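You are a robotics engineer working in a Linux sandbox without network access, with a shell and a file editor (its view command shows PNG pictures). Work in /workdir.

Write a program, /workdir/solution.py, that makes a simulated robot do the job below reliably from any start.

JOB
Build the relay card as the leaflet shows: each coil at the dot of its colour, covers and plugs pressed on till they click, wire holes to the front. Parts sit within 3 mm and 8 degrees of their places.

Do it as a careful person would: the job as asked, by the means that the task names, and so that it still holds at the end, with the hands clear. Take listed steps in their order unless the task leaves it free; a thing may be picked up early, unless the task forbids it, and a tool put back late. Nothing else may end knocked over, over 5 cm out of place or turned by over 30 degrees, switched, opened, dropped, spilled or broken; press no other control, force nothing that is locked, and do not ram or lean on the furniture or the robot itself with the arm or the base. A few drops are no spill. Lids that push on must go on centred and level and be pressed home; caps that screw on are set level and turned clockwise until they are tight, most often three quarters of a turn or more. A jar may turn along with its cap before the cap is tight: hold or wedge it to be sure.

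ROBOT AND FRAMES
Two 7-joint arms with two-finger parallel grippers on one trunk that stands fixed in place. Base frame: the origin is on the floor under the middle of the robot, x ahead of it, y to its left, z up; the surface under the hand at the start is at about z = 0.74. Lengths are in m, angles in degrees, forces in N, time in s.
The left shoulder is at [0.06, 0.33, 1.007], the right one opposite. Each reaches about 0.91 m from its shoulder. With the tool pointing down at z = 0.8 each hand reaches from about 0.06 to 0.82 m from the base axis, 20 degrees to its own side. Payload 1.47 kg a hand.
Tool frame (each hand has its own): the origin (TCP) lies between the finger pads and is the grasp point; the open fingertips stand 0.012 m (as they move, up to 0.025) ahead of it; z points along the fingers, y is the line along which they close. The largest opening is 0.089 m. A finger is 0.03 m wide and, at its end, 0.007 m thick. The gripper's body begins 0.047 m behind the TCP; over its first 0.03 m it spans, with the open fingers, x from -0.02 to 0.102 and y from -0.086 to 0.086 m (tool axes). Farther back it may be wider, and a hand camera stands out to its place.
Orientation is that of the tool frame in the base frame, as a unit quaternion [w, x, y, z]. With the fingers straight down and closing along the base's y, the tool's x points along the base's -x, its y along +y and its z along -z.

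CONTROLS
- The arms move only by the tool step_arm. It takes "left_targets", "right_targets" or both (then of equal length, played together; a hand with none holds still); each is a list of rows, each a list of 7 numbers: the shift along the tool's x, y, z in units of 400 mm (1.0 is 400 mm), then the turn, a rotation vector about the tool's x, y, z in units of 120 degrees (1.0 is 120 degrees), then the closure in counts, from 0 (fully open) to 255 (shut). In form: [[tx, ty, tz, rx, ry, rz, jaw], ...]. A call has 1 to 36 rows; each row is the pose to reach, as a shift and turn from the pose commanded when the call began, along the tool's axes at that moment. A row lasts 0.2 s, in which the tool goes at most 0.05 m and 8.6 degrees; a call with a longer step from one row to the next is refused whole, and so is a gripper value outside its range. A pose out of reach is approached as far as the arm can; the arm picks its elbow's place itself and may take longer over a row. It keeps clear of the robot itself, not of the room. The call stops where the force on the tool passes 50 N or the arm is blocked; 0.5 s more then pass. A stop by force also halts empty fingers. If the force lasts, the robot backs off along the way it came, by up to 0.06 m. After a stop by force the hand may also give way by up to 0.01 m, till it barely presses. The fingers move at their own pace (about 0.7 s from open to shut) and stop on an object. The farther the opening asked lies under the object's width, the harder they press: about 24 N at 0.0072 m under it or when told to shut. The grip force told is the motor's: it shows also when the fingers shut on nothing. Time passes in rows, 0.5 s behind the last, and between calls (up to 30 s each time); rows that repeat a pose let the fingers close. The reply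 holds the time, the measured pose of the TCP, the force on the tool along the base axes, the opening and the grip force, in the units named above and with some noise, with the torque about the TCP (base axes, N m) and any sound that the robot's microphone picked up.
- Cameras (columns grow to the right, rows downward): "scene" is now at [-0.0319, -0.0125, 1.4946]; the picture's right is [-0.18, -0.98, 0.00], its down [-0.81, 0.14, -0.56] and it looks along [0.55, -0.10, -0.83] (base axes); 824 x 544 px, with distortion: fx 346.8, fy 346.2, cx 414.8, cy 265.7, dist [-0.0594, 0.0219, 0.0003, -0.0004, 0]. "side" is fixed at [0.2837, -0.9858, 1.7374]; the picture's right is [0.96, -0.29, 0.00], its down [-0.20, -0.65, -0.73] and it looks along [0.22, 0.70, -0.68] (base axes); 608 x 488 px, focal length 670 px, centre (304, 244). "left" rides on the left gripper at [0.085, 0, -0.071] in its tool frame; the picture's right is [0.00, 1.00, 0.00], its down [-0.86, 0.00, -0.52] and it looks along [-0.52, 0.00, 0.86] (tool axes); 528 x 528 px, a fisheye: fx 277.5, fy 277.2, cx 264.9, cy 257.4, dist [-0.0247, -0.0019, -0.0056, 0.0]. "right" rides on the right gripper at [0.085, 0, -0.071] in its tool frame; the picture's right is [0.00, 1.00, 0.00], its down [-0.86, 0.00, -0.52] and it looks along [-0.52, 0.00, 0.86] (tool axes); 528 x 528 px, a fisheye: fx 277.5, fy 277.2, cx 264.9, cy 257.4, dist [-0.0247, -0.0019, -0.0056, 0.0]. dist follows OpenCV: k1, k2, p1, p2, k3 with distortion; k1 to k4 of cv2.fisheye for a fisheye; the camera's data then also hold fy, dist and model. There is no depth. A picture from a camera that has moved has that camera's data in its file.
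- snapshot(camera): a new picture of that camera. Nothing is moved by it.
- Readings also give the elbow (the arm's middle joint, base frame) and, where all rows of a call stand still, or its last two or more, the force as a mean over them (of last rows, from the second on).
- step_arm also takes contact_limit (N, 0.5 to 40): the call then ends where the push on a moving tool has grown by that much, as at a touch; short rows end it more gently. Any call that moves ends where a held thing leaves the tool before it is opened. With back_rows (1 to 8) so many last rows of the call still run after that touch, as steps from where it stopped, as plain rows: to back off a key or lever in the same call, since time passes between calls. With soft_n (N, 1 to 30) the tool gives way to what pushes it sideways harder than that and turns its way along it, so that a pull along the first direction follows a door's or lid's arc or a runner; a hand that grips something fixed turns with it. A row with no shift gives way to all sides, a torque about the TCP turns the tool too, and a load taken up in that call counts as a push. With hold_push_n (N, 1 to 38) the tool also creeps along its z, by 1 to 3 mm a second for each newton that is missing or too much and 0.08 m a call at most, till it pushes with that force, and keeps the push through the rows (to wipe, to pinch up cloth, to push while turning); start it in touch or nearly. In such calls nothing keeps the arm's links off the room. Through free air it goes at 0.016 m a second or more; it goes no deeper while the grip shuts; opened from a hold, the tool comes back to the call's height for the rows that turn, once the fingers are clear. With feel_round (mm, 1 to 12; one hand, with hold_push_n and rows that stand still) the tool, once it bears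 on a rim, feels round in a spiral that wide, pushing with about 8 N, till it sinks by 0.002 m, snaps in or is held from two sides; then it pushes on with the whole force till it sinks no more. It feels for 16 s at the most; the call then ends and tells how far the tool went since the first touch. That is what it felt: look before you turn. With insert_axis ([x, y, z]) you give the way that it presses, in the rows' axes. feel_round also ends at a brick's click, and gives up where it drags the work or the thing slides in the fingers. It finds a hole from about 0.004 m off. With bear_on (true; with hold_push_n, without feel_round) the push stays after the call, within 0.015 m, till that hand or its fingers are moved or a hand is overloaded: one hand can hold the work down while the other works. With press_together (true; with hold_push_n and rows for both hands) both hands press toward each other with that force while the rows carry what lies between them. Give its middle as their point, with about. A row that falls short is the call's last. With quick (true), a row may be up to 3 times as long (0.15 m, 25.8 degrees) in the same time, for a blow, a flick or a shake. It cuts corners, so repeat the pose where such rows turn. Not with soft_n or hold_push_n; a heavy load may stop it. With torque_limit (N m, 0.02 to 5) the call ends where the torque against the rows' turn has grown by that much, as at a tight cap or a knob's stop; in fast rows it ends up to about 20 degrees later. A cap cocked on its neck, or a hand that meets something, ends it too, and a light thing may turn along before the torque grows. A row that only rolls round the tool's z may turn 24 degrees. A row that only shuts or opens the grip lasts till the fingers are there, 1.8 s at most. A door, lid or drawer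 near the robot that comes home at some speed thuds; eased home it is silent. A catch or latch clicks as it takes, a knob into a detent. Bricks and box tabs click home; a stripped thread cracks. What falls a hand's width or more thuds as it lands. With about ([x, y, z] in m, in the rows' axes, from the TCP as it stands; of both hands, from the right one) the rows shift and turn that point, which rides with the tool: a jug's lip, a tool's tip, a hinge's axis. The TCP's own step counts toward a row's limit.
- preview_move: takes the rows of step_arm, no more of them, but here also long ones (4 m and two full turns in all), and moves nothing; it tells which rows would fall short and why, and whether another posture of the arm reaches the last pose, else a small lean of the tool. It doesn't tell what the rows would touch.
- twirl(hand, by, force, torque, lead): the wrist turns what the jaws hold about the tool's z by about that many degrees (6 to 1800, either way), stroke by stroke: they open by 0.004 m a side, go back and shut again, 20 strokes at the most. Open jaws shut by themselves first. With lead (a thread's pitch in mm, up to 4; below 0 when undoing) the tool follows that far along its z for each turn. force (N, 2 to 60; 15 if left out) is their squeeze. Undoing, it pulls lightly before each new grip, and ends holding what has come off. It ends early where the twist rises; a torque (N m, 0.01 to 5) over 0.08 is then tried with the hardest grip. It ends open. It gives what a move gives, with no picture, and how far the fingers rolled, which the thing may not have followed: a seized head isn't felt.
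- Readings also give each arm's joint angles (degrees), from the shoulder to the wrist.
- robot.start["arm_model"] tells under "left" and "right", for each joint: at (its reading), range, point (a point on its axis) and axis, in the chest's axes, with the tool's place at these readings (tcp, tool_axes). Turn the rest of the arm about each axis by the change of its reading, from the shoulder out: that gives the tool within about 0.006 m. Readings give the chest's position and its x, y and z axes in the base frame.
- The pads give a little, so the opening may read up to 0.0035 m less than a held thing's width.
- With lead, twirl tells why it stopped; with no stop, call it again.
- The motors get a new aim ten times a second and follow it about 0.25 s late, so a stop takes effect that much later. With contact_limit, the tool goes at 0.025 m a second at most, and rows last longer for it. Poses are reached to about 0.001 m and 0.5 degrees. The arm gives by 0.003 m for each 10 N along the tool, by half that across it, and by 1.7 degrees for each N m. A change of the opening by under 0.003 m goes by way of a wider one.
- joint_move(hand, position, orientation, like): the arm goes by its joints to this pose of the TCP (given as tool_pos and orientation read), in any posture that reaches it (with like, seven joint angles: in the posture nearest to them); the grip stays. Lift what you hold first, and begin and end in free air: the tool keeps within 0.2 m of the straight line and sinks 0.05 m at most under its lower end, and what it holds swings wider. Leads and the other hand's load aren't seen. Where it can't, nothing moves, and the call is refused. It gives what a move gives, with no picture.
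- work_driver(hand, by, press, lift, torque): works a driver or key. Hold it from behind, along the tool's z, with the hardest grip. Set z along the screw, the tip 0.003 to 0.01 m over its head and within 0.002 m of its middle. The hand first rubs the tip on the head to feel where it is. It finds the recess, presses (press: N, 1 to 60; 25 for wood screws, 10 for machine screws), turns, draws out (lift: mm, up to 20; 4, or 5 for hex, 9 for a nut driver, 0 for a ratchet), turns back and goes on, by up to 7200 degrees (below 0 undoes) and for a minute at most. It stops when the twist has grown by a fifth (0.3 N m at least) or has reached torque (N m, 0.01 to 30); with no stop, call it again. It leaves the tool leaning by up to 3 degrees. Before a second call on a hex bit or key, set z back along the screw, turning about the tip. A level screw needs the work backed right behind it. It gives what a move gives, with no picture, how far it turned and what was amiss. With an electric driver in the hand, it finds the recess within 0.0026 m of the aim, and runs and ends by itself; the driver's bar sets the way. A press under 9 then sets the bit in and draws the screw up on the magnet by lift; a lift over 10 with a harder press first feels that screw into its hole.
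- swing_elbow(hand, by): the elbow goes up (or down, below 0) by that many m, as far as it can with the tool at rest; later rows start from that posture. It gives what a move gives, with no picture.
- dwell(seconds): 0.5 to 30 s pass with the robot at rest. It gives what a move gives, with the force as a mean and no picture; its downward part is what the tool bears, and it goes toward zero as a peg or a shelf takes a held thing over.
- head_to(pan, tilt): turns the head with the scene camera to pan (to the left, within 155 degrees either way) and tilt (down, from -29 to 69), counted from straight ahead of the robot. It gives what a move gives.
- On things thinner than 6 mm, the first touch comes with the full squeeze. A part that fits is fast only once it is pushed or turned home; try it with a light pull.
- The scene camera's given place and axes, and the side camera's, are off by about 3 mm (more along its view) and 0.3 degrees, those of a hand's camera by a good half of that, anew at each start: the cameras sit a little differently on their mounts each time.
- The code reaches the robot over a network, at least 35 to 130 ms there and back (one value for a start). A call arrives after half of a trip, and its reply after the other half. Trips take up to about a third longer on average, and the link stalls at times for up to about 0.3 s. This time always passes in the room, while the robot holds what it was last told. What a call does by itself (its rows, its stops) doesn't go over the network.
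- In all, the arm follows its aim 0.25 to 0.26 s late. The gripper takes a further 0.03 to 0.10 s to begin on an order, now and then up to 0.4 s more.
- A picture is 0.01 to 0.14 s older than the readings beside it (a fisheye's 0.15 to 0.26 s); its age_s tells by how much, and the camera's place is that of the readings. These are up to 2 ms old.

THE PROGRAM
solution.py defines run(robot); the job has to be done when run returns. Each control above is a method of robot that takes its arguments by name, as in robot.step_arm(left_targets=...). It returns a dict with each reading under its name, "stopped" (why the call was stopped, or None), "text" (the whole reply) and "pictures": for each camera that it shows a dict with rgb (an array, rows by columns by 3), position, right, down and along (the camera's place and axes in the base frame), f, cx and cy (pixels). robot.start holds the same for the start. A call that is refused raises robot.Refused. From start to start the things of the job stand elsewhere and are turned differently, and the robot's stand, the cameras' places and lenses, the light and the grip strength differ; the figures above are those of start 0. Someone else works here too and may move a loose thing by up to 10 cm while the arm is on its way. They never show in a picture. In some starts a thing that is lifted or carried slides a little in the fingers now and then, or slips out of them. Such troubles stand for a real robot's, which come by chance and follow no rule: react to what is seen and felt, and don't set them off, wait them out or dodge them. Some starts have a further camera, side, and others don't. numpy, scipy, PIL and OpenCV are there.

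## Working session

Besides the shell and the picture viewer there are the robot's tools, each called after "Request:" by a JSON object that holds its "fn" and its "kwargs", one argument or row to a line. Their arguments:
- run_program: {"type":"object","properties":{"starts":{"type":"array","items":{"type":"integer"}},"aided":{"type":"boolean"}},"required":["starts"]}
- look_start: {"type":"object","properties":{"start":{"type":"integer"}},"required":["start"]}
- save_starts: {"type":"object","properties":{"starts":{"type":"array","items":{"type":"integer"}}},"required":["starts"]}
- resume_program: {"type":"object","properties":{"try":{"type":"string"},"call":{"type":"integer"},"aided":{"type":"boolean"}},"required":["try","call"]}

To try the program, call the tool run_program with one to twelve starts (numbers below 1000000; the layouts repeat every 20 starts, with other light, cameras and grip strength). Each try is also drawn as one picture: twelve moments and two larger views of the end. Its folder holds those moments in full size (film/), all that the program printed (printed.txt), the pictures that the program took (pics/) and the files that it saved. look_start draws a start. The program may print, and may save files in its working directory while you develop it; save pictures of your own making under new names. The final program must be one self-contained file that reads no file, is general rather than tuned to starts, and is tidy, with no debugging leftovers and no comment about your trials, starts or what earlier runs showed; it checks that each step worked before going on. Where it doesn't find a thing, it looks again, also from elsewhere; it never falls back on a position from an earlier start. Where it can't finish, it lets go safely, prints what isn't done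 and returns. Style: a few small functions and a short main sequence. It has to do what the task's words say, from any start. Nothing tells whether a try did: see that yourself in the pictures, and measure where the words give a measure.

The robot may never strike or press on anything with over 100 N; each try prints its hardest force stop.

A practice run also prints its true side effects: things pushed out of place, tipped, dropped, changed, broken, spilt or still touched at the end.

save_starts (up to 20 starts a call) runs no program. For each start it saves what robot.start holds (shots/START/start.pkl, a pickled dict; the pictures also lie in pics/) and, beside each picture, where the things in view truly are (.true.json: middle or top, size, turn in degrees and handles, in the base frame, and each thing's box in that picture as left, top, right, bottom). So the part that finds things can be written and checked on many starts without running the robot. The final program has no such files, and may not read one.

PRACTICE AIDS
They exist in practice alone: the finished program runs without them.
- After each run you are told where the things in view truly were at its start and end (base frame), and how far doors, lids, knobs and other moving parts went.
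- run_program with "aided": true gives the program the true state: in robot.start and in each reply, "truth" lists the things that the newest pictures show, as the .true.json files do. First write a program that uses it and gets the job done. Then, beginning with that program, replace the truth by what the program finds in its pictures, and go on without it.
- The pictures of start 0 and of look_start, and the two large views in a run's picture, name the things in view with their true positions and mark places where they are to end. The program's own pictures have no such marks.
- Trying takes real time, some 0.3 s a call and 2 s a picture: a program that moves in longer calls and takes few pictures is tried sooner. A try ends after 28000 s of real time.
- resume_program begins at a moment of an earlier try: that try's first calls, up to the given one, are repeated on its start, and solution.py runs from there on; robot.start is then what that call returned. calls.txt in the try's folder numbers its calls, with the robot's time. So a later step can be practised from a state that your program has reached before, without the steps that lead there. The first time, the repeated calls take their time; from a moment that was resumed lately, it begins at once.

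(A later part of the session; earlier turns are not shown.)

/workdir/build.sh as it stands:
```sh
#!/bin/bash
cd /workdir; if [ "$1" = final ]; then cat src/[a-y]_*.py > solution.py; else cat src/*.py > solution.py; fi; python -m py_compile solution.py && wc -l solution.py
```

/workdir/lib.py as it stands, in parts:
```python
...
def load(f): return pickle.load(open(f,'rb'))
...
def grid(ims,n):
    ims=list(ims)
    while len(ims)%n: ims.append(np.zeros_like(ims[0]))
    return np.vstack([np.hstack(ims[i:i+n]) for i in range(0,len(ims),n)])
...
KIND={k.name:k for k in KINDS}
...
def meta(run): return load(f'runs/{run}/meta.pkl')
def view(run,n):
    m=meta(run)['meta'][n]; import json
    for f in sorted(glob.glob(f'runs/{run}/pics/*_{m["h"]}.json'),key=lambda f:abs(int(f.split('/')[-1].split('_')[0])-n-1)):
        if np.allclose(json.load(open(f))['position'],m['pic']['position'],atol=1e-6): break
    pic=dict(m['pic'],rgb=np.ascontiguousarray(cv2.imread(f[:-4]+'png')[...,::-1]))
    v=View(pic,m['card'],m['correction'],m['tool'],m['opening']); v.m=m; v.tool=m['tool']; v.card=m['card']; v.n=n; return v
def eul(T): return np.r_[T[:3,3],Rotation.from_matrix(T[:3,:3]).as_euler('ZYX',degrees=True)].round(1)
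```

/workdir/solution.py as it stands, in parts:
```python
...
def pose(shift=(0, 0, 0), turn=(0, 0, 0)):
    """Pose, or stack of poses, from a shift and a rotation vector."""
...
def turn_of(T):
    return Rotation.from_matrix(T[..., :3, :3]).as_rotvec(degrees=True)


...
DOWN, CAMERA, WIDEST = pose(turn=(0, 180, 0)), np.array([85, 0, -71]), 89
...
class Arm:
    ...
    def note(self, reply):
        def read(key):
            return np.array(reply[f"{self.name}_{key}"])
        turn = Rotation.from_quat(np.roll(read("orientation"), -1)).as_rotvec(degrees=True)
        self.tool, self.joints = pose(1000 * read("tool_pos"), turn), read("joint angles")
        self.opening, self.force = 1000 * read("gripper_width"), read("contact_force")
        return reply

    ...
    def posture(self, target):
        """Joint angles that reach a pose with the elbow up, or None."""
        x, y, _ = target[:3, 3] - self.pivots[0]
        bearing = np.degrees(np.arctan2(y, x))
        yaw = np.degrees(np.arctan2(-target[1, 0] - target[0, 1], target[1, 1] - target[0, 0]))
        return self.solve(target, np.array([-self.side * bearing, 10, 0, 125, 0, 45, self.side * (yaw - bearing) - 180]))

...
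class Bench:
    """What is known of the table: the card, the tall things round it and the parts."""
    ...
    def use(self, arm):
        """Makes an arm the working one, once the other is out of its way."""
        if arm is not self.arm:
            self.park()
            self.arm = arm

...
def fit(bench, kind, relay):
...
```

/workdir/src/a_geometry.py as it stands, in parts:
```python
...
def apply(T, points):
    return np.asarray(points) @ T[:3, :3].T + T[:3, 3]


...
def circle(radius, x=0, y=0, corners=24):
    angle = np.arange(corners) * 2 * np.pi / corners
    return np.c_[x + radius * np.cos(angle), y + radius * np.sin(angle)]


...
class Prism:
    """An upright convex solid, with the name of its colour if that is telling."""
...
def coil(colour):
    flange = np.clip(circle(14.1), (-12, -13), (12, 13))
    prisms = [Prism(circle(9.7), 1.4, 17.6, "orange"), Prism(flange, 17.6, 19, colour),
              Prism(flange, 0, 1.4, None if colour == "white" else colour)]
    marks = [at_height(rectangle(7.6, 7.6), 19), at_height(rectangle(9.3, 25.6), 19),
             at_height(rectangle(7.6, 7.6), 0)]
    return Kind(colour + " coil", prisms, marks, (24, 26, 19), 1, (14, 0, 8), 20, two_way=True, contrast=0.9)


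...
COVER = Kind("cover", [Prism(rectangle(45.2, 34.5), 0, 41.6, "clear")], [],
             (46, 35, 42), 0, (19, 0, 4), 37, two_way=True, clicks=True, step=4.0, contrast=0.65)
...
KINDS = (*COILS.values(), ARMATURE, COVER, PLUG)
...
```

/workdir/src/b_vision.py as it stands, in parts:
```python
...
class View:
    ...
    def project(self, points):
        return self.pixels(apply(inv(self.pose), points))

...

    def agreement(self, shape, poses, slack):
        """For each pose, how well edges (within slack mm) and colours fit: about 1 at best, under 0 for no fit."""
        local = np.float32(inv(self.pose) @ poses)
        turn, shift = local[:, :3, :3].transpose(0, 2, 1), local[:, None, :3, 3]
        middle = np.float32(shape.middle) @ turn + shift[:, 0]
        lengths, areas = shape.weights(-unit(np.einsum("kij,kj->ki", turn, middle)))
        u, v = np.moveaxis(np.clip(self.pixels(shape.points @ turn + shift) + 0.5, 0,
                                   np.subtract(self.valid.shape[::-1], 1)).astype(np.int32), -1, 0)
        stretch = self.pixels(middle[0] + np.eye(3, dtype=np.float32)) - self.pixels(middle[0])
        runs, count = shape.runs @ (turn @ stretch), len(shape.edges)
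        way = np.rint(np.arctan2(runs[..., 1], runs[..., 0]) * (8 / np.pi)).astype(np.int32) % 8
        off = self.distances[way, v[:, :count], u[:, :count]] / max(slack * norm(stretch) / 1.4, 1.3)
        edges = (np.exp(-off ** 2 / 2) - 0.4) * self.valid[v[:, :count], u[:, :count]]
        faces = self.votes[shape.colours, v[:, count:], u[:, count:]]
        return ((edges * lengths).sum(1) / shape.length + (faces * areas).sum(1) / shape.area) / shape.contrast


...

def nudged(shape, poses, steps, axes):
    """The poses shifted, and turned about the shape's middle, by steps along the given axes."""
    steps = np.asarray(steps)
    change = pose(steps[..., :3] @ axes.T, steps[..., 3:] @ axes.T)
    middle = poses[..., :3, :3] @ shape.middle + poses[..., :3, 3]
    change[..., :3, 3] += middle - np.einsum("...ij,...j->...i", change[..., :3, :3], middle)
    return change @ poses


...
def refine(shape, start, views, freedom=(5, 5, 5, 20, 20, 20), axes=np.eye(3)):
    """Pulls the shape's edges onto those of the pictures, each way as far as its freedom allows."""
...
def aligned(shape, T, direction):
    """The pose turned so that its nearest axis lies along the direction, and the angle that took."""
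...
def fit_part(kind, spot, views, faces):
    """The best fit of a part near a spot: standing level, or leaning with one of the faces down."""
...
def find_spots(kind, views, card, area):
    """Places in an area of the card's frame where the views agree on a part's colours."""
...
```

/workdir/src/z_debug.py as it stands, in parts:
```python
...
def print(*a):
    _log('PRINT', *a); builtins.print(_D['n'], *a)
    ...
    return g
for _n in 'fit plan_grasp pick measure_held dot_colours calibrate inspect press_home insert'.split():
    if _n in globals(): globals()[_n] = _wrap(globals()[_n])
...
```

View /workdir/v/a.png

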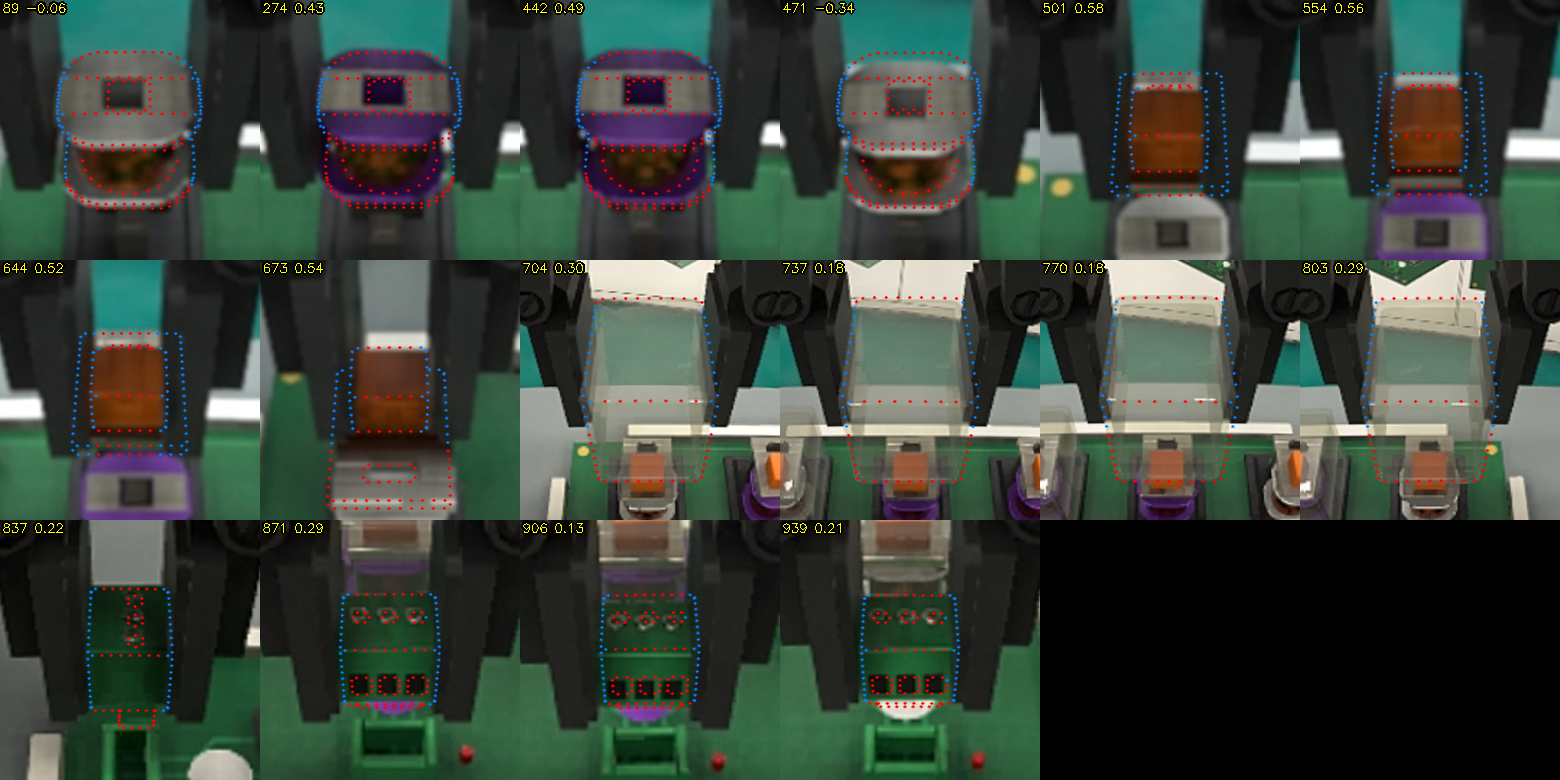

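```bash
cd /workdir && grep -ho "heard.*" runs/005_*/log.txt | sort | uniq -c; grep -h "feel" runs/005_*/log.txt | sed 's/.*feel.: 3}//; s/[0-9.-]\+//g' | sort | uniq -c; grep "^> update" runs/005_start15/log.txt | head -12 | sed 's/|[^)]*)/)/g' | cut -c1-420; grep -B4 -A3 "PRINT the fingers\|PRINT the left" runs/005_start15/log.txt runs/005_start11/log.txt -h | cut -c1-150 | head -5;  grep -B9 "PRINT the fingers\|PRINT the left" runs/005_start15/log.txt runs/005_start11/log.txt -h | cut -c1-150; grep -B10 "PRINT the cover" runs/005_start0/log.txt | grep "^> upd" | cut -c1-250
```

```text
     19 heard: snap
      1 heard: thud
      3   the right tool went since the first touch: [, , ]
      4  STOP stopped in row  (left hand): it sank and bears again, or is held from two sides; the commanded pose is now the measured one the left tool went since the first touch: [, , ]
      6  STOP stopped in row  (right hand): it sank and bears again, or is held from two sides; the commanded pose is now the measured one the right tool went since the first touch: [, , ]
      5  STOP stopped in row  (right hand): it sank and bears again, or is held from two sides; the commanded pose is now the measured one the right tool went since the first touch: [, , ] heard: snap
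> update  [v23 v26 v29 v32 v35 v38] [[-270 210] [-440 20]] -> [cover(50.2 -260.3 -2.7)1.23 cover(-29.7 -190.3 -3.4)1.10 plug(-136.1 -128.9 -3.5)1.02 cover(-40.8 -273.3 -2.9)1.02 plug(-129.9 -60.0 -3.2)0.92 plug(-129.8 -160.2 -3.3)0.92 cover(50.2 -190.2 -3.0)0.90 plug(-129.7 -210.2 -3.2)0.87] cpu24.5
> update  [v55 v58 v61 v64 v67 v70] [[-270 210] [-20 440]] -> [white coil(55.0 200.1 -3.4)1.09 armature(-219.2 120.6 -10.9)1.03 white coil(2.8 272.9 -3.0)1.03 purple coil(54.9 255.1 -3.3)0.99 armature(55.6 357.7 -11.2)0.92 armature(-186.5 254.8 -5.5)0.90 armature(-124.6 88.0 4.9)0.88 purple coil(-0.1 200.0 -3.5)0.83] cpu32.8
> update  [v73 v76] [[0.02 110.02] [145.14 255.14]] -> [white coil(55.1 199.7 -2.5)1.15 purple coil(55.1 254.8 -2.5)1.04] cpu1.0
> update  [v102 v105] [[0.06 110.06] [199.78 309.78]] -> [white coil(3.0 272.9 -2.2)0.96] cpu0.4
> update  [v108 v111] [[-55.07 54.93] [144.98 254.98]] -> [white coil(3.2 272.4 -2.2)1.04] cpu1.7
> update  [v114 v117 v120 v123 v126 v129] [[-270 210] [-20 440]] -> [armature(-219.4 120.6 -11.1)1.04 purple coil(55.6 255.4 -3.6)0.98 white coil(3.3 273.1 -3.1)0.96 armature(55.0 357.1 -11.1)0.91 armature(-185.4 254.4 -4.6)0.88 armature(-124.6 88.3 4.5)0.87 purple coil(0.3 200.0 -3.4)0.84] cpu35.5
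> update  [v134 v137 v140 v143 v146 v149] [[-270 210] [-440 20]] -> [cover(49.9 -260.2 -3.0)1.26 cover(-29.9 -190.0 -2.9)1.07 plug(-136.8 -128.9 -3.3)1.01 cover(-41.1 -273.0 -2.8)1.00 plug(-130.4 -60.2 -3.1)0.95 plug(-130.1 -160.2 -3.2)0.91 plug(-130.0 -210.0 -2.9)0.85 cover(49.7 -190.2 -3.0)0.84] cpu23.1
> update  [v154 v157] [[0.61 110.61] [200.44 310.44]] -> [white coil(2.9 272.6 -2.6)0.91] cpu2.3
> update  [v160 v163] [[-54.75 55.25] [145.00 255.00]] -> [white coil(3.0 273.0 -2.9)1.02] cpu2.0
> update  [v166 v169 v172 v175 v178 v181] [[-270 210] [-20 440]] -> [purple coil(0.1 200.0 -3.2)1.08 white coil(3.4 273.0 -3.2)1.02 armature(-219.2 120.6 -10.6)1.02 armature(55.6 357.3 -11.6)0.99 armature(-185.3 254.5 -5.0)0.93 armature(-124.3 87.9 4.4)0.89 purple coil(55.8 255.1 -3.8)0.84] cpu34.7
> update  [v186 v189 v192 v195 v198 v201] [[-270 210] [-440 20]] -> [cover(-30.2 -190.0 -3.3)1.21 cover(-41.2 -273.2 -3.2)1.16 cover(49.7 -260.1 -2.9)1.08 cover(50.1 -190.0 -3.0)1.02 plug(-136.5 -128.7 -3.6)1.00 plug(-130.2 -159.9 -3.1)0.97 plug(-130.2 -210.0 -3.3)0.96 plug(-130.1 -60.0 -3.7)0.96] cpu22.6
> update  [v206 v209] [[-54.86 55.14] [145.03 255.03]] -> [white coil(3.0 272.5 -2.3)1.06] cpu1.8
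  525 1082s l s (54.4 357.7 17.8|-99.8 0.1 -0.1) F [0.1 0.1 0. ] w0.0 g23  
  526 1084s l s (54.4 357.7 17.8|-99.8 0.1 -0.1) F [-0.1 -0.2  0.1] w25.9 g0  
  527 1085s l s (53.8 358.5 42.8|-99.6 0.1 0.1) F [ 0.  -0.2  0.3] w25.9 g0  
  528 1086s l s (53.8 356.4 63.6|-99.6 0.1 0.1) F [-0.  -0.  -0.2] w25.9 g0  
PRINT the fingers didn't close on the armature
  520 1076s l s (54.2 358.9 65.8|-99.8 0.1 -0.1) F [ 0.   0.3 -0.5] w25.9 g0  
  521 snap left
  522 1078s l s (54.2 357.6 40.5|-99.8 0.1 -0.1) F [-0.  -0.1  0. ] w25.9 g0 {'cont': 6} 
  523 1080s l s (56.1 356.5 25.8|-100.3 -0.4 -0.0) F [0.1 0.1 0.1] w25.9 g0 {'cont': 6} 
  524 1081s l s (54.3 357.7 17.8|-99.8 0.1 -0.1) F [ 0.3  0.4 -0.2] w25.9 g0 {'cont': 6} 
  525 1082s l s (54.4 357.7 17.8|-99.8 0.1 -0.1) F [0.1 0.1 0. ] w0.0 g23  
  526 1084s l s (54.4 357.7 17.8|-99.8 0.1 -0.1) F [-0.1 -0.2  0.1] w25.9 g0  
  527 1085s l s (53.8 358.5 42.8|-99.6 0.1 0.1) F [ 0.  -0.2  0.3] w25.9 g0  
  528 1086s l s (53.8 356.4 63.6|-99.6 0.1 0.1) F [-0.  -0.  -0.2] w25.9 g0  
PRINT the fingers didn't close on the armature
--
  577 1157s l s (-201.7 257.3 23.0|124.3 -2.2 -22.5) F [ 0.   0.1 -0. ] w24.2 g0 {'cont': 6} 
  578 1159s l s (-201.7 257.4 23.0|124.3 -2.2 -22.5) F [0.  0.1 0.1] w13.0 g28  
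  579 1160s l s (-201.6 257.7 35.3|124.3 -2.2 -22.5) F [ 0.6  0.9 -0.2] w13.0 g28 {'cont': 15} 
> pick  armature(-185.7 254.6 -5.3|33.3 -23.3 -12.2)1.07 G[5.8 (-0.0 3.8 32.3|90.0 -15.0 0.0) w12.2 o24] [v567 v570] -> armature(-12.6 -0.1 -30.3|-90.
  580 1161s l s (-201.9 255.9 94.2|124.2 -2.2 -22.4) F [-0.4  0.6  0. ] w13.0 g28  
  581 1164s l j (-129.9 -6.2 94.8|90.1 -14.9 -0.0) F [-0.1 -0.1 -0.2] w0.1 g23 J[52, 17, 2, 115, -11, 61, -30] d2 STOP stopped (left hand): the held t
  582 1165s l s (-129.9 -6.1 94.8|90.1 -14.9 -0.0) F [ 0.1 -0.   0.1] w24.2 g0  
  583 1166s l s (-132.1 -12.1 118.2|90.1 -14.8 -0.0) F [-0.8 -0.1  0. ] w24.2 g0  
  584 1167s l s (-130.9 -12.0 139.5|90.1 -14.9 -0.0) F [-0.4  0.2  0.3] w24.2 g0  
PRINT the left arm stopped: stopped (left hand): the held thing left the tool; the commanded pose is now the measured one
--
  194 293s l j (-95.6 224.6 85.5|11.4 0.2 0.0) F [ 0.  -0.5 -0.7] w0.2 g19 J[20, 0, -2, 140, 0, 40, -152] d2 
  195 294s l s (-96.5 224.5 72.9|10.9 -0.2 -0.1) F [ 0.1  0.  -0.4] w19.7 g0  
  196 snap left
  197 296s l s (-95.8 223.7 51.1|10.9 -0.2 -0.1) F [-0.   0.  -0.2] w19.7 g0 {'cont': 6} 
  198 298s l s (-95.5 224.0 34.3|11.0 0.2 0.0) F [ 0.2  0.1 -0.1] w19.7 g0 {'cont': 6} 
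  199 299s l s (-95.6 223.8 30.1|10.9 0.3 0.0) F [-0.5  0.8  2.1] w19.4 g0 {'cont': 6} TOUCH
  200 300s l s (-95.6 223.7 30.2|10.9 0.3 0.0) F [-0.2  0.8  1. ] w19.4 g0  
  201 301s l s (-95.1 223.7 55.2|11.0 0.2 -0.1) F [-0.7  0.3 -0.8] w20.3 g0  
  202 302s l s (-95.1 224.0 77.7|11.0 0.3 0.0) F [-0.2  0.4  0.6] w20.3 g0  
PRINT the left arm stopped: stopped in row 2 (left hand): the force on the tool changed by as much as was asked; the commanded pose now lies on the ro
> update  [v377 v380] [[-74.41 35.59] [-227.43 -117.43]] -> [cover(-19.9 -172.4 -1.4|125.9 -0.0 0.0)1.06] cpu1.2
> update  [v391 v394] [[-74.91 35.09] [-227.37 -117.37]] -> [cover(-19.6 -172.2 -1.4|126.6 0.0 -0.0)1.25 cover(50.3 -190.1 -1.6|-179.9 -0.0 0.0)1.08] cpu2.3
> update  [v405 v408] [[-74.61 35.39] [-227.17 -117.17]] -> [cover(-19.5 -172.8 -1.9|126.0 -0.0 -0.0)1.01] cpu2.4
> update  [v454 v457] [[-74.48 35.52] [-227.81 -117.81]] -> [cover(-19.8 -172.3 -1.3|126.4 0.0 -0.0)1.19] cpu1.5
```

```bash
cd /workdir && cat >> lib.py <<'E'
def maps(v,P,names,half=60,size=260):
    c=v.project(P); z=size/2/half; M=np.array([[z,0,-(c[0]-half)*z],[0,z,-(c[1]-half)*z]],float)
    w=lambda a,f=cv2.INTER_LINEAR: np.ascontiguousarray(cv2.warpAffine(np.ascontiguousarray(a),M,(size,size),flags=f)[::-1,::-1])
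    return [w(v.picture['rgb'][...,::-1]),w(np.uint8(255*np.dstack([v.colours[n]*v.valid+0.25*(1-v.valid) for n in names]))),w(np.uint8(255*np.dstack([v.distances.min(0)==0]*3)),0)]
E
cat > t1.py <<'E'
from lib import *
ims=[]
for run,ns,P,names,half,k in [('005_start15',(108,111),(0,200,6),['white','purple','orange'],50,KINDS[1]),('005_start15',(102,105),(55,255,6),['white','purple','orange'],50,KINDS[1]),('005_start0',(380,384),(-20,-172,18),['white','green','clear'],100,COVER)]:
    V=[view(run,n) for n in ns]; C=V[0].card
    for v in V: ims+=maps(v,apply(C,P),names,half)
    for s in find_spots(k,V,C,[(P[0]-55,P[0]+55),(P[1]-55,P[1]+55)]):
        f=fit_part(k,s,V,()); print(apply(inv(C),s).round(),eul(inv(C)@f.pose),f.score)
    print('true',fit_part(k,apply(C,P),V,()).score)
for n,P in ((222,(0,0,22)),(341,(0,0,22))):
    v=view('005_start11',n); ims+=maps(v,apply(v.tool,P),['clear','green','orange'],60)
cv2.imwrite('v/a.png',grid(ims,6))
E
python t1.py
```

```text
true 1.1121850030097897
true 1.0877338845862448
[ -17. -173.   36.] [ -19.6 -172.3   -1.5  -53.6    0.    -0. ] 0.7232894262982564
[  33. -177.   49.] [  36.4 -181.1   14.9   -4.3    0.    -0. ] -0.17534402062569437
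true 0.7232909902699682
```

View /workdir/v/a.png

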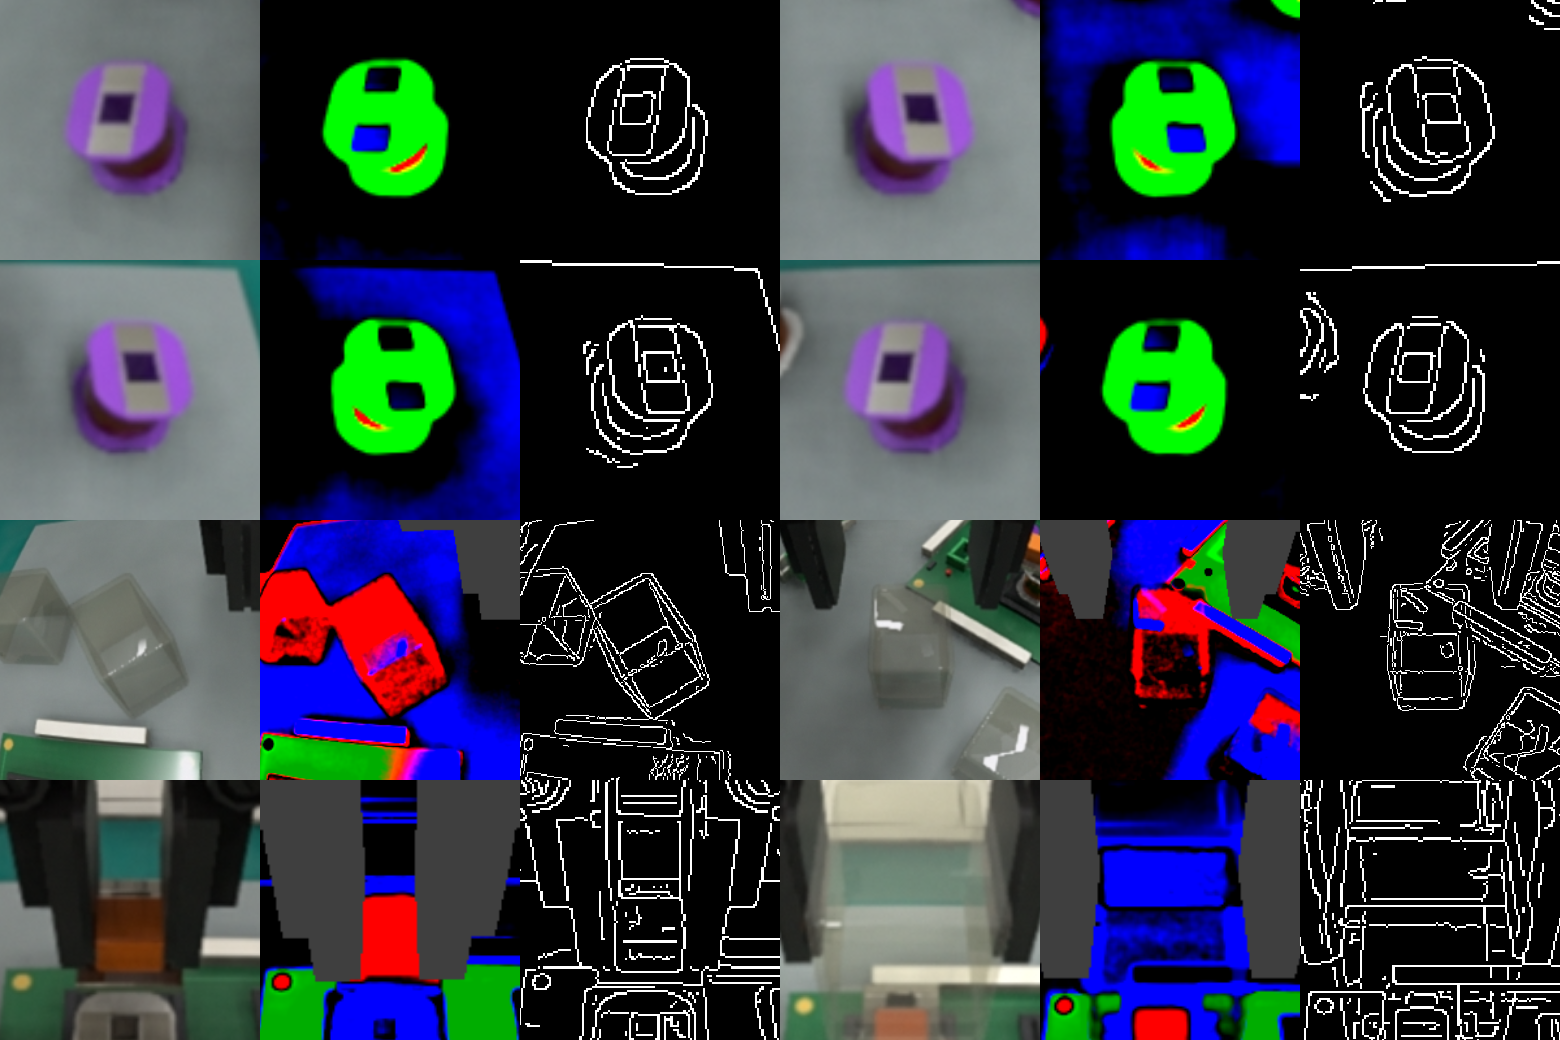

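```bash
cd /workdir && cat src/[a-e]_*.py > solution.py && cat >> solution.py <<'E'
import pickle
def run(robot):
    b=Bench(robot)
    for arm in reversed(b.arms): b.use(arm)
    arm=b.arm; rng=np.random.default_rng(1); out=[]
    def rows(path,**k):
        r=[[*(np.array(p)*(-1,1,-1)/400).tolist(),0,0,0,255] for p in path]
        o=arm.note(robot.step_arm(left_targets=r,**k)); cmd[:]+=path[-1]; out.append((tag,o['clock'],cmd.copy(),arm.tool[:3,3]-cmd,turn_of(arm.tool@DOWN)))
    def down(d,n,rest): return [np.array((0,0,-d*s)) for s in np.r_[np.sin(np.linspace(0,np.pi/2,n+1)[1:])**2,np.ones(rest)]]
    for rep in range(4):
      for tag in ('wait','slow','dither','steps'):
        T=pose((rng.uniform(420,560),rng.uniform(-80,150),900))@DOWN
        o=arm.note(robot.joint_move(hand='left',position=(T[:3,3]/1000).tolist(),orientation=[0,0,1,0],like=arm.posture(T).tolist())); cmd=T[:3,3].copy()
        out.append((tag,o['clock'],cmd.copy(),arm.tool[:3,3]-cmd,turn_of(arm.tool@DOWN)))
        if tag=='wait':
            rows(down(20,1,2))
            for i in range(5): rows([np.zeros(3)]*3)
        if tag=='slow':
            for i in range(5): rows(down(8,5,1),contact_limit=5)
        if tag=='dither':
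            for i in range(4): rows([np.array((0,0,-10))+a*np.array((np.cos(j*np.pi/2),np.sin(j*np.pi/2),0.5*np.cos(j*np.pi/2))) for j,a in enumerate(np.r_[np.linspace(2,0,12),0])])
        if tag=='steps':
            rows(down(20,3,2))
            for i in range(6): rows([-0.5*out[-1][3]]*3)
    pickle.dump(out,open('exp.pkl','wb'))
E
```

```text
(no output)
```

Request:
{"fn": "run_program", "kwargs": {
  "starts": [0],
  "aided": true
}}

```text
start 0: the program ran to its end; ended at 183 s after 107 calls; force stops 0; side effects: none; picture: runs/006_start0/film.png
truly, at the start (base frame, m): white coil middle [0.595, 0.13, 0.758], turned -90.0 degrees; relay armature middle [0.638, 0.112, 0.755], turned 152.0 degrees; purple coil middle [0.595, 0.185, 0.758], turned -90.0 degrees; relay armature middle [0.329, 0.013, 0.746], turned 14.0 degrees; purple coil middle [0.54, 0.13, 0.758], turned -90.0 degrees; relay armature middle [0.673, 0.209, 0.746], turned -72.0 degrees; white coil middle [0.546, 0.202, 0.758], turned -117.0 degrees; relay armature middle [0.343, -0.273, 0.751], turned 113.0 degrees; clear relay cover middle [0.59, -0.26, 0.77], turned -90.0 degrees; green terminal plug middle [0.41, -0.13, 0.761], turned -90.0 degrees; clear relay cover middle [0.59, -0.33, 0.77], turned -90.0 degrees; green terminal plug middle [0.41, -0.18, 0.761], turned -90.0 degrees; clear relay cover middle [0.52, -0.242, 0.77], turned 36.0 degrees; green terminal plug middle [0.429, -0.226, 0.761], turned 89.0 degrees; clear relay cover middle [0.51, -0.33, 0.77], turned -90.0 degrees; green terminal plug middle [0.411, -0.264, 0.761], turned 21.0 degrees
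truly, at the end (base frame, m): white coil middle [0.595, 0.13, 0.758], turned -90.0 degrees; relay armature middle [0.638, 0.112, 0.755], turned 152.0 degrees; purple coil middle [0.595, 0.185, 0.758], turned -90.0 degrees; relay armature middle [0.329, 0.013, 0.746], turned 14.0 degrees; purple coil middle [0.54, 0.13, 0.758], turned -90.0 degrees; relay armature middle [0.673, 0.209, 0.746], turned -72.0 degrees; white coil middle [0.546, 0.202, 0.758], turned -117.0 degrees; relay armature middle [0.343, -0.273, 0.751], turned 113.0 degrees; clear relay cover middle [0.59, -0.26, 0.77], turned -90.0 degrees; green terminal plug middle [0.41, -0.13, 0.761], turned -90.0 degrees; clear relay cover middle [0.59, -0.33, 0.77], turned -90.0 degrees; green terminal plug middle [0.41, -0.18, 0.761], turned -90.0 degrees; clear relay cover middle [0.52, -0.242, 0.77], turned 36.0 degrees; green terminal plug middle [0.429, -0.226, 0.761], turned 89.0 degrees; clear relay cover middle [0.51, -0.33, 0.77], turned -90.0 degrees; green terminal plug middle [0.411, -0.264, 0.761], turned 21.0 degrees
```

```bash
cd /workdir && python - <<'E'
import pickle,itertools,numpy as np
o=pickle.load(open('runs/006_start0/exp.pkl','rb'))
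G=[(t,list(g)) for t,g in itertools.groupby(o,key=lambda r:r[0])]
for t,g in sorted(G,key=lambda x:x[0]): print('%-6s'%t,' | '.join('%4.1f %4.1f %4.1f'%tuple(r[3]) for r in g))
E
```

```text
dither  0.1  1.1  0.1 | -0.4 -0.6 -0.2 | -0.1 -0.4 -0.5 |  0.8  0.1 -0.7 |  0.6 -0.9  0.2
dither  0.2  0.7 -0.2 | -0.3 -0.2  0.3 |  0.0  0.1 -0.4 | -0.1 -0.3  0.0 | -0.3 -0.6  0.4
dither  0.1  0.0  0.7 | -0.1  1.0  0.1 | -0.1  0.8  0.6 |  0.3  0.0  0.7 | -0.4 -0.2 -0.5
dither -0.1 -0.8  0.0 |  1.2  0.3 -0.5 |  0.8 -0.5  0.1 |  0.3 -0.2  0.3 | -0.1 -0.2  0.2
slow   -0.4  0.0 -0.1 | -0.6 -0.3  0.5 | -0.5  0.5  0.1 | -0.1  0.2  0.4 |  0.1 -1.0  0.3 | -0.6 -0.1  1.0
slow   -0.5  0.1  0.5 |  0.1  0.0 -1.0 |  0.3  0.8 -0.3 | -0.6  0.2  0.0 | -0.2  0.0  0.2 | -0.1  1.2  0.5
slow    0.1  0.1 -0.6 | -0.1 -0.1 -0.3 |  0.1  0.3  0.8 | -0.5  0.1  1.0 |  0.5  0.6 -0.4 | -0.2 -1.4  0.4
slow    0.2  0.9 -0.3 |  1.1 -0.4 -0.2 |  0.2 -0.1  0.5 |  0.7 -0.3 -0.2 |  0.7  0.9  0.4 |  0.6  0.0  0.4
steps   0.3  0.1  0.4 |  0.4  0.6 -0.4 |  0.5 -0.3 -0.2 |  1.0  0.6 -0.5 |  0.4  0.4  0.2 |  0.2  0.8  0.3 | -0.1 -0.3 -0.5 | -0.2 -0.3 -0.8
steps   0.1 -0.1 -0.6 | -0.7  0.2 -0.1 | -0.1 -0.2 -0.0 | -0.2 -0.3  0.0 | -0.3 -0.5 -0.1 | -0.4 -0.7  0.0 |  0.8 -0.0  0.0 | -0.1  0.0 -0.2
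steps   0.1  0.3 -0.1 |  0.2  0.4  0.3 |  0.1 -0.5  0.3 |  0.2 -0.7 -0.3 |  0.4 -1.0 -0.3 | -0.3 -0.3 -0.7 | -0.6 -0.2  0.2 |  0.4 -0.5  0.1
steps   0.1  0.2  0.2 | -0.8 -0.4  0.5 | -0.1  0.2 -0.5 | -0.0  0.3 -0.5 | -0.0  0.6  0.4 | -0.3 -0.3  0.4 | -0.5 -0.4  0.7 | -0.7 -0.6  1.0
wait   -0.4 -0.0 -0.5 | -0.6 -0.3  0.4 | -0.7 -0.2  0.2 | -0.7 -0.2  0.3 | -0.7 -0.2  0.3 | -0.7 -0.2  0.3 | -0.8 -0.2  0.3
wait    0.1  0.2 -0.3 |  0.2 -0.2  1.2 |  0.2 -0.2  1.3 |  0.2 -0.2  1.3 |  0.2 -0.2  1.2 |  0.2 -0.2  1.3 |  0.2 -0.2  1.2
wait   -0.6  0.4 -0.9 | -1.2  1.0 -0.5 | -1.1  1.0 -0.4 | -1.1  1.0 -0.4 | -1.1  1.0 -0.4 | -1.1  1.0 -0.4 | -1.1  1.0 -0.4
wait    0.2 -0.3 -0.2 |  0.9 -0.8 -1.4 |  0.9 -0.9 -1.2 |  0.9 -0.9 -1.3 |  0.9 -0.9 -1.3 |  0.9 -0.9 -1.3 |  0.9 -0.9 -1.3
```

```bash
cd /workdir
python - <<'E'
s=open('src/a_geometry.py').read()
s=s.replace('''    prisms = [Prism(circle(9.7), 1.4, 17.6, "orange"), Prism(flange, 17.6, 19, colour),
              Prism(flange, 0, 1.4, None if colour == "white" else colour)]
''','''    winding, foot = ("orange", None) if colour == "white" else (None, colour)
    prisms = [Prism(circle(9.7), 1.4, 17.6, winding), Prism(flange, 17.6, 19, colour), Prism(flange, 0, 1.4, foot)]
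''').replace("contrast=0.9)","contrast=0.9 if winding else 1.05)")
open('src/a_geometry.py','w').write(s)
s=open('src/b_vision.py').read()
s=s.replace('''    def agreement(self, shape, poses, slack):
        """For each pose, how well edges (within slack mm) and colours fit: about 1 at best, under 0 for no fit."""
        local = np.float32(inv(self.pose) @ poses)''','''    def evidence(self, shape, poses, slack):
        """For each pose: the edge length in view, that found within slack mm, and the vote on its colours."""
        local = np.float32(inv(self.pose) @ np.reshape(poses, (-1, 4, 4)))''')
a=s.index("        edges = (np.exp(-off"); b=s.index("def nudged")
s=s[:a]+'''        lengths = lengths * self.valid[v[:, :count], u[:, :count]]
        votes = areas * self.votes[shape.colours, v[:, count:], u[:, count:]]
        return lengths.sum(1), (lengths * np.exp(-off ** 2 / 2)).sum(1), votes.sum(1)


# ---------------------------------------------------------------- fitting shapes to pictures

def agreement(shape, poses, views, slack=0.6):
    """How well edges and colours fit: about 1 for a part in plain sight, under 0 for none."""
    shown, found, votes = np.mean([view.evidence(shape, poses, slack) for view in views], 0)
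    return ((found - 0.4 * shown) / shape.length + votes / shape.area) / shape.contrast


def edge_share(shape, poses, views, slack=0.6):
    """The share of the edges in view that the pictures show."""
    shown, found, _ = np.sum([view.evidence(shape, poses, slack) for view in views], 0)
    return found / (shown + 1)


'''+s[b:]
open('src/b_vision.py','w').write(s)
E
cat > t_held2.py <<'E'
from lib import *
import sys
for run in sys.argv[1:]:
  for name,n,k,T,(T0,) in [e for e in meta(run)['events'] if e[0]=='measure_held']:
    v=view(run,n); k=KIND[k]; T0=aligned(k,T0,np.array([0,1,0]))[0]; T0=v.tool@pose((0,-apply(T0,k.middle)[1],0))@T0
    ds=np.arange(-3,10); P=pose([(0,0,-d) for d in ds])@T0
    e=edge_share(k,P,[v]); R=refine(k,P[3],[v],(0.25,0.25,0.1,0.01,0.2,0.01),v.tool[:3,:3])
    print(run[-2:],n,'%-4s'%k.name[:4],' '.join('%2d'%(100*x) for x in e),ds[e.argmax()],((R-T0)[:3,3]@v.tool[:3,:3]).round(1),'%.2f'%edge_share(k,R,[v])[0])
E
python t_held2.py 005_start0 005_start11 005_start15 | sort -k3,3 -s
```

```text
t0 207 arma 36 33 61 81 68 41 41 52 43 27 26 36 44 0 [-0.  0. -0.] 0.82
t0 236 arma 36 41 72 77 63 47 43 46 31 25 41 41 46 0 [-0.1 -0.  -0. ] 0.77
t0 265 arma 38 56 50 27 64 88 50 30 36 41 42 42 43 2 [ 0.3 -0.   0. ] 0.37
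t0 296 arma 43 31 24 53 79 66 39 33 45 54 46 47 41 1 [ 0.5 -0.   0.1] 0.76
11 222 arma 44 51 71 76 45 38 40 31 31 34 38 31 34 0 [-0.1 -0.  -0. ] 0.78
11 251 arma 45 72 72 55 40 47 42 31 27 32 43 44 38 -1 [-0.1  0.  -0. ] 0.56
11 280 arma 54 81 63 47 50 47 42 35 31 31 37 46 42 -2 [0.3 0.  0. ] 0.45
11 311 arma 48 36 56 70 49 44 42 42 37 47 42 33 30 0 [-0. -0.  0.] 0.70
15 501 arma 41 36 76 81 56 46 47 44 39 34 35 33 34 0 [-0.2 -0.  -0. ] 0.87
15 554 arma 57 58 63 69 58 47 40 35 29 27 35 39 44 0 [0.1 0.  0. ] 0.70
15 644 arma 36 54 73 67 42 38 44 41 30 34 37 40 41 -1 [-0.3  0.  -0. ] 0.74
15 673 arma 45 35 60 63 60 52 47 42 48 50 47 41 40 0 [-0.3 -0.3 -0. ] 0.71
t0 325 cove 47 58 69 58 56 45 46 49 51 40 48 40 39 -1 [ 0.1 -0.1  0. ] 0.63
t0 358 cove 43 53 66 83 67 55 46 47 57 51 45 50 45 0 [ 0.  -0.1  0. ] 0.80
t0 435 cove 35 35 40 55 62 56 49 56 57 54 47 44 45 1 [ 0.2 -0.1  0. ] 0.62
t0 484 cove 29 27 38 58 60 38 38 42 34 36 44 43 33 1 [ 0.1 -0.1  0. ] 0.67
11 341 cove 42 53 46 28 29 24 21 22 19 16 17 18 26 -2 [-0.1 -0.  -0. ] 0.28
11 374 cove 43 56 75 70 49 50 46 55 44 42 48 44 45 -1 [-0.3 -0.1 -0. ] 0.75
11 407 cove 41 49 58 51 45 48 48 42 40 40 36 40 49 -1 [-0.4 -0.2 -0. ] 0.59
11 440 cove 27 43 62 64 40 41 43 33 40 41 29 23 21 0 [-0.2  0.2 -0. ] 0.68
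15 704 cove 39 40 51 64 72 50 40 35 35 42 35 28 28 1 [0.3 0.2 0. ] 0.72
15 737 cove 23 23 31 46 61 57 42 41 32 35 36 33 32 1 [ 0.2 -0.   0. ] 0.53
15 770 cove 19 43 68 54 34 36 32 32 33 35 31 42 42 -1 [-0.3  0.3 -0. ] 0.70
15 803 cove 36 34 44 59 67 67 51 50 38 34 39 38 48 2 [0.2 0.2 0. ] 0.67
t0 519 plug 47 53 54 35 34 41 35 32 33 29 31 34 32 -1 [-0.1  0.2 -0. ] 0.41
t0 553 plug 38 43 62 68 50 38 28 27 27 30 42 38 35 0 [-0.3 -0.2 -0. ] 0.74
t0 588 plug 39 60 73 60 48 42 38 34 30 49 48 35 27 -1 [-0.3 -0.2 -0. ] 0.64
t0 623 plug 36 32 33 59 72 58 41 39 39 34 40 42 38 1 [ 0.3 -0.3  0. ] 0.71
11 473 plug 31 45 63 59 39 28 31 30 28 37 47 41 27 -1 [-0.1  0.2 -0. ] 0.62
11 508 plug 30 54 61 56 37 32 29 24 26 38 41 36 24 -1 [-0.1  0.3 -0. ] 0.58
11 541 plug 27 40 58 62 42 34 32 28 26 32 45 42 27 0 [-0.2  0.4 -0. ] 0.67
11 575 plug 27 43 61 60 44 41 36 32 35 42 39 27 26 -1 [-0.3  0.4 -0. ] 0.67
15 837 plug 49 60 67 49 36 33 38 39 37 31 30 32 25 -1 [-0.2 -0.1 -0. ] 0.59
15 871 plug 37 53 67 64 42 30 36 31 29 37 49 47 26 -1 [-0.1  0.4 -0. ] 0.70
15 906 plug 35 30 29 44 64 48 35 26 30 28 27 34 46 1 [0.6 0.3 0.1] 0.61
15 939 plug 35 40 62 52 36 24 24 23 25 33 48 37 24 -1 [-0.4  0.2 -0.1] 0.67
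t0 118 purp 27 37 55 73 82 68 46 33 29 34 34 37 38 1 [0.3 0.2 0. ] 0.77
t0 148 purp 26 34 46 65 77 76 59 38 29 31 31 30 34 1 [0.5 0.1 0.1] 0.76
11 118 purp 73 73 51 28 23 24 26 24 26 26 31 34 27 -3 [-0.9 -0.2 -0.1] 0.58
11 147 purp 64 76 73 43 30 27 30 31 31 31 29 35 32 -2 [-0.8  0.  -0.1] 0.71
15 274 purp 44 59 61 58 36 25 27 33 37 38 34 28 28 -1 [-0.3  0.4 -0.1] 0.66
15 442 purp 48 60 66 62 43 27 25 27 28 29 29 26 32 -1 [-0.3  0.5 -0. ] 0.73
t0 89 whit 48 55 75 77 58 42 37 37 38 35 38 36 38 0 [-0.3  0.2 -0. ] 0.82
t0 178 whit 24 30 42 58 74 69 54 40 28 26 29 30 36 1 [0.6 0.1 0.1] 0.74
11 89 whit 41 49 66 77 65 44 35 36 41 33 31 32 31 0 [ 0.  -0.1  0. ] 0.77
11 176 whit 47 63 77 68 48 37 33 32 28 28 32 32 34 -1 [-0.4 -0.3 -0.1] 0.74
15 89 whit 38 44 66 72 53 34 30 35 32 28 29 28 31 0 [-0.2  0.3 -0. ] 0.74
15 471 whit 26 36 44 46 57 75 66 43 31 27 28 31 35 2 [0.5 0.2 0.1] 0.51
```

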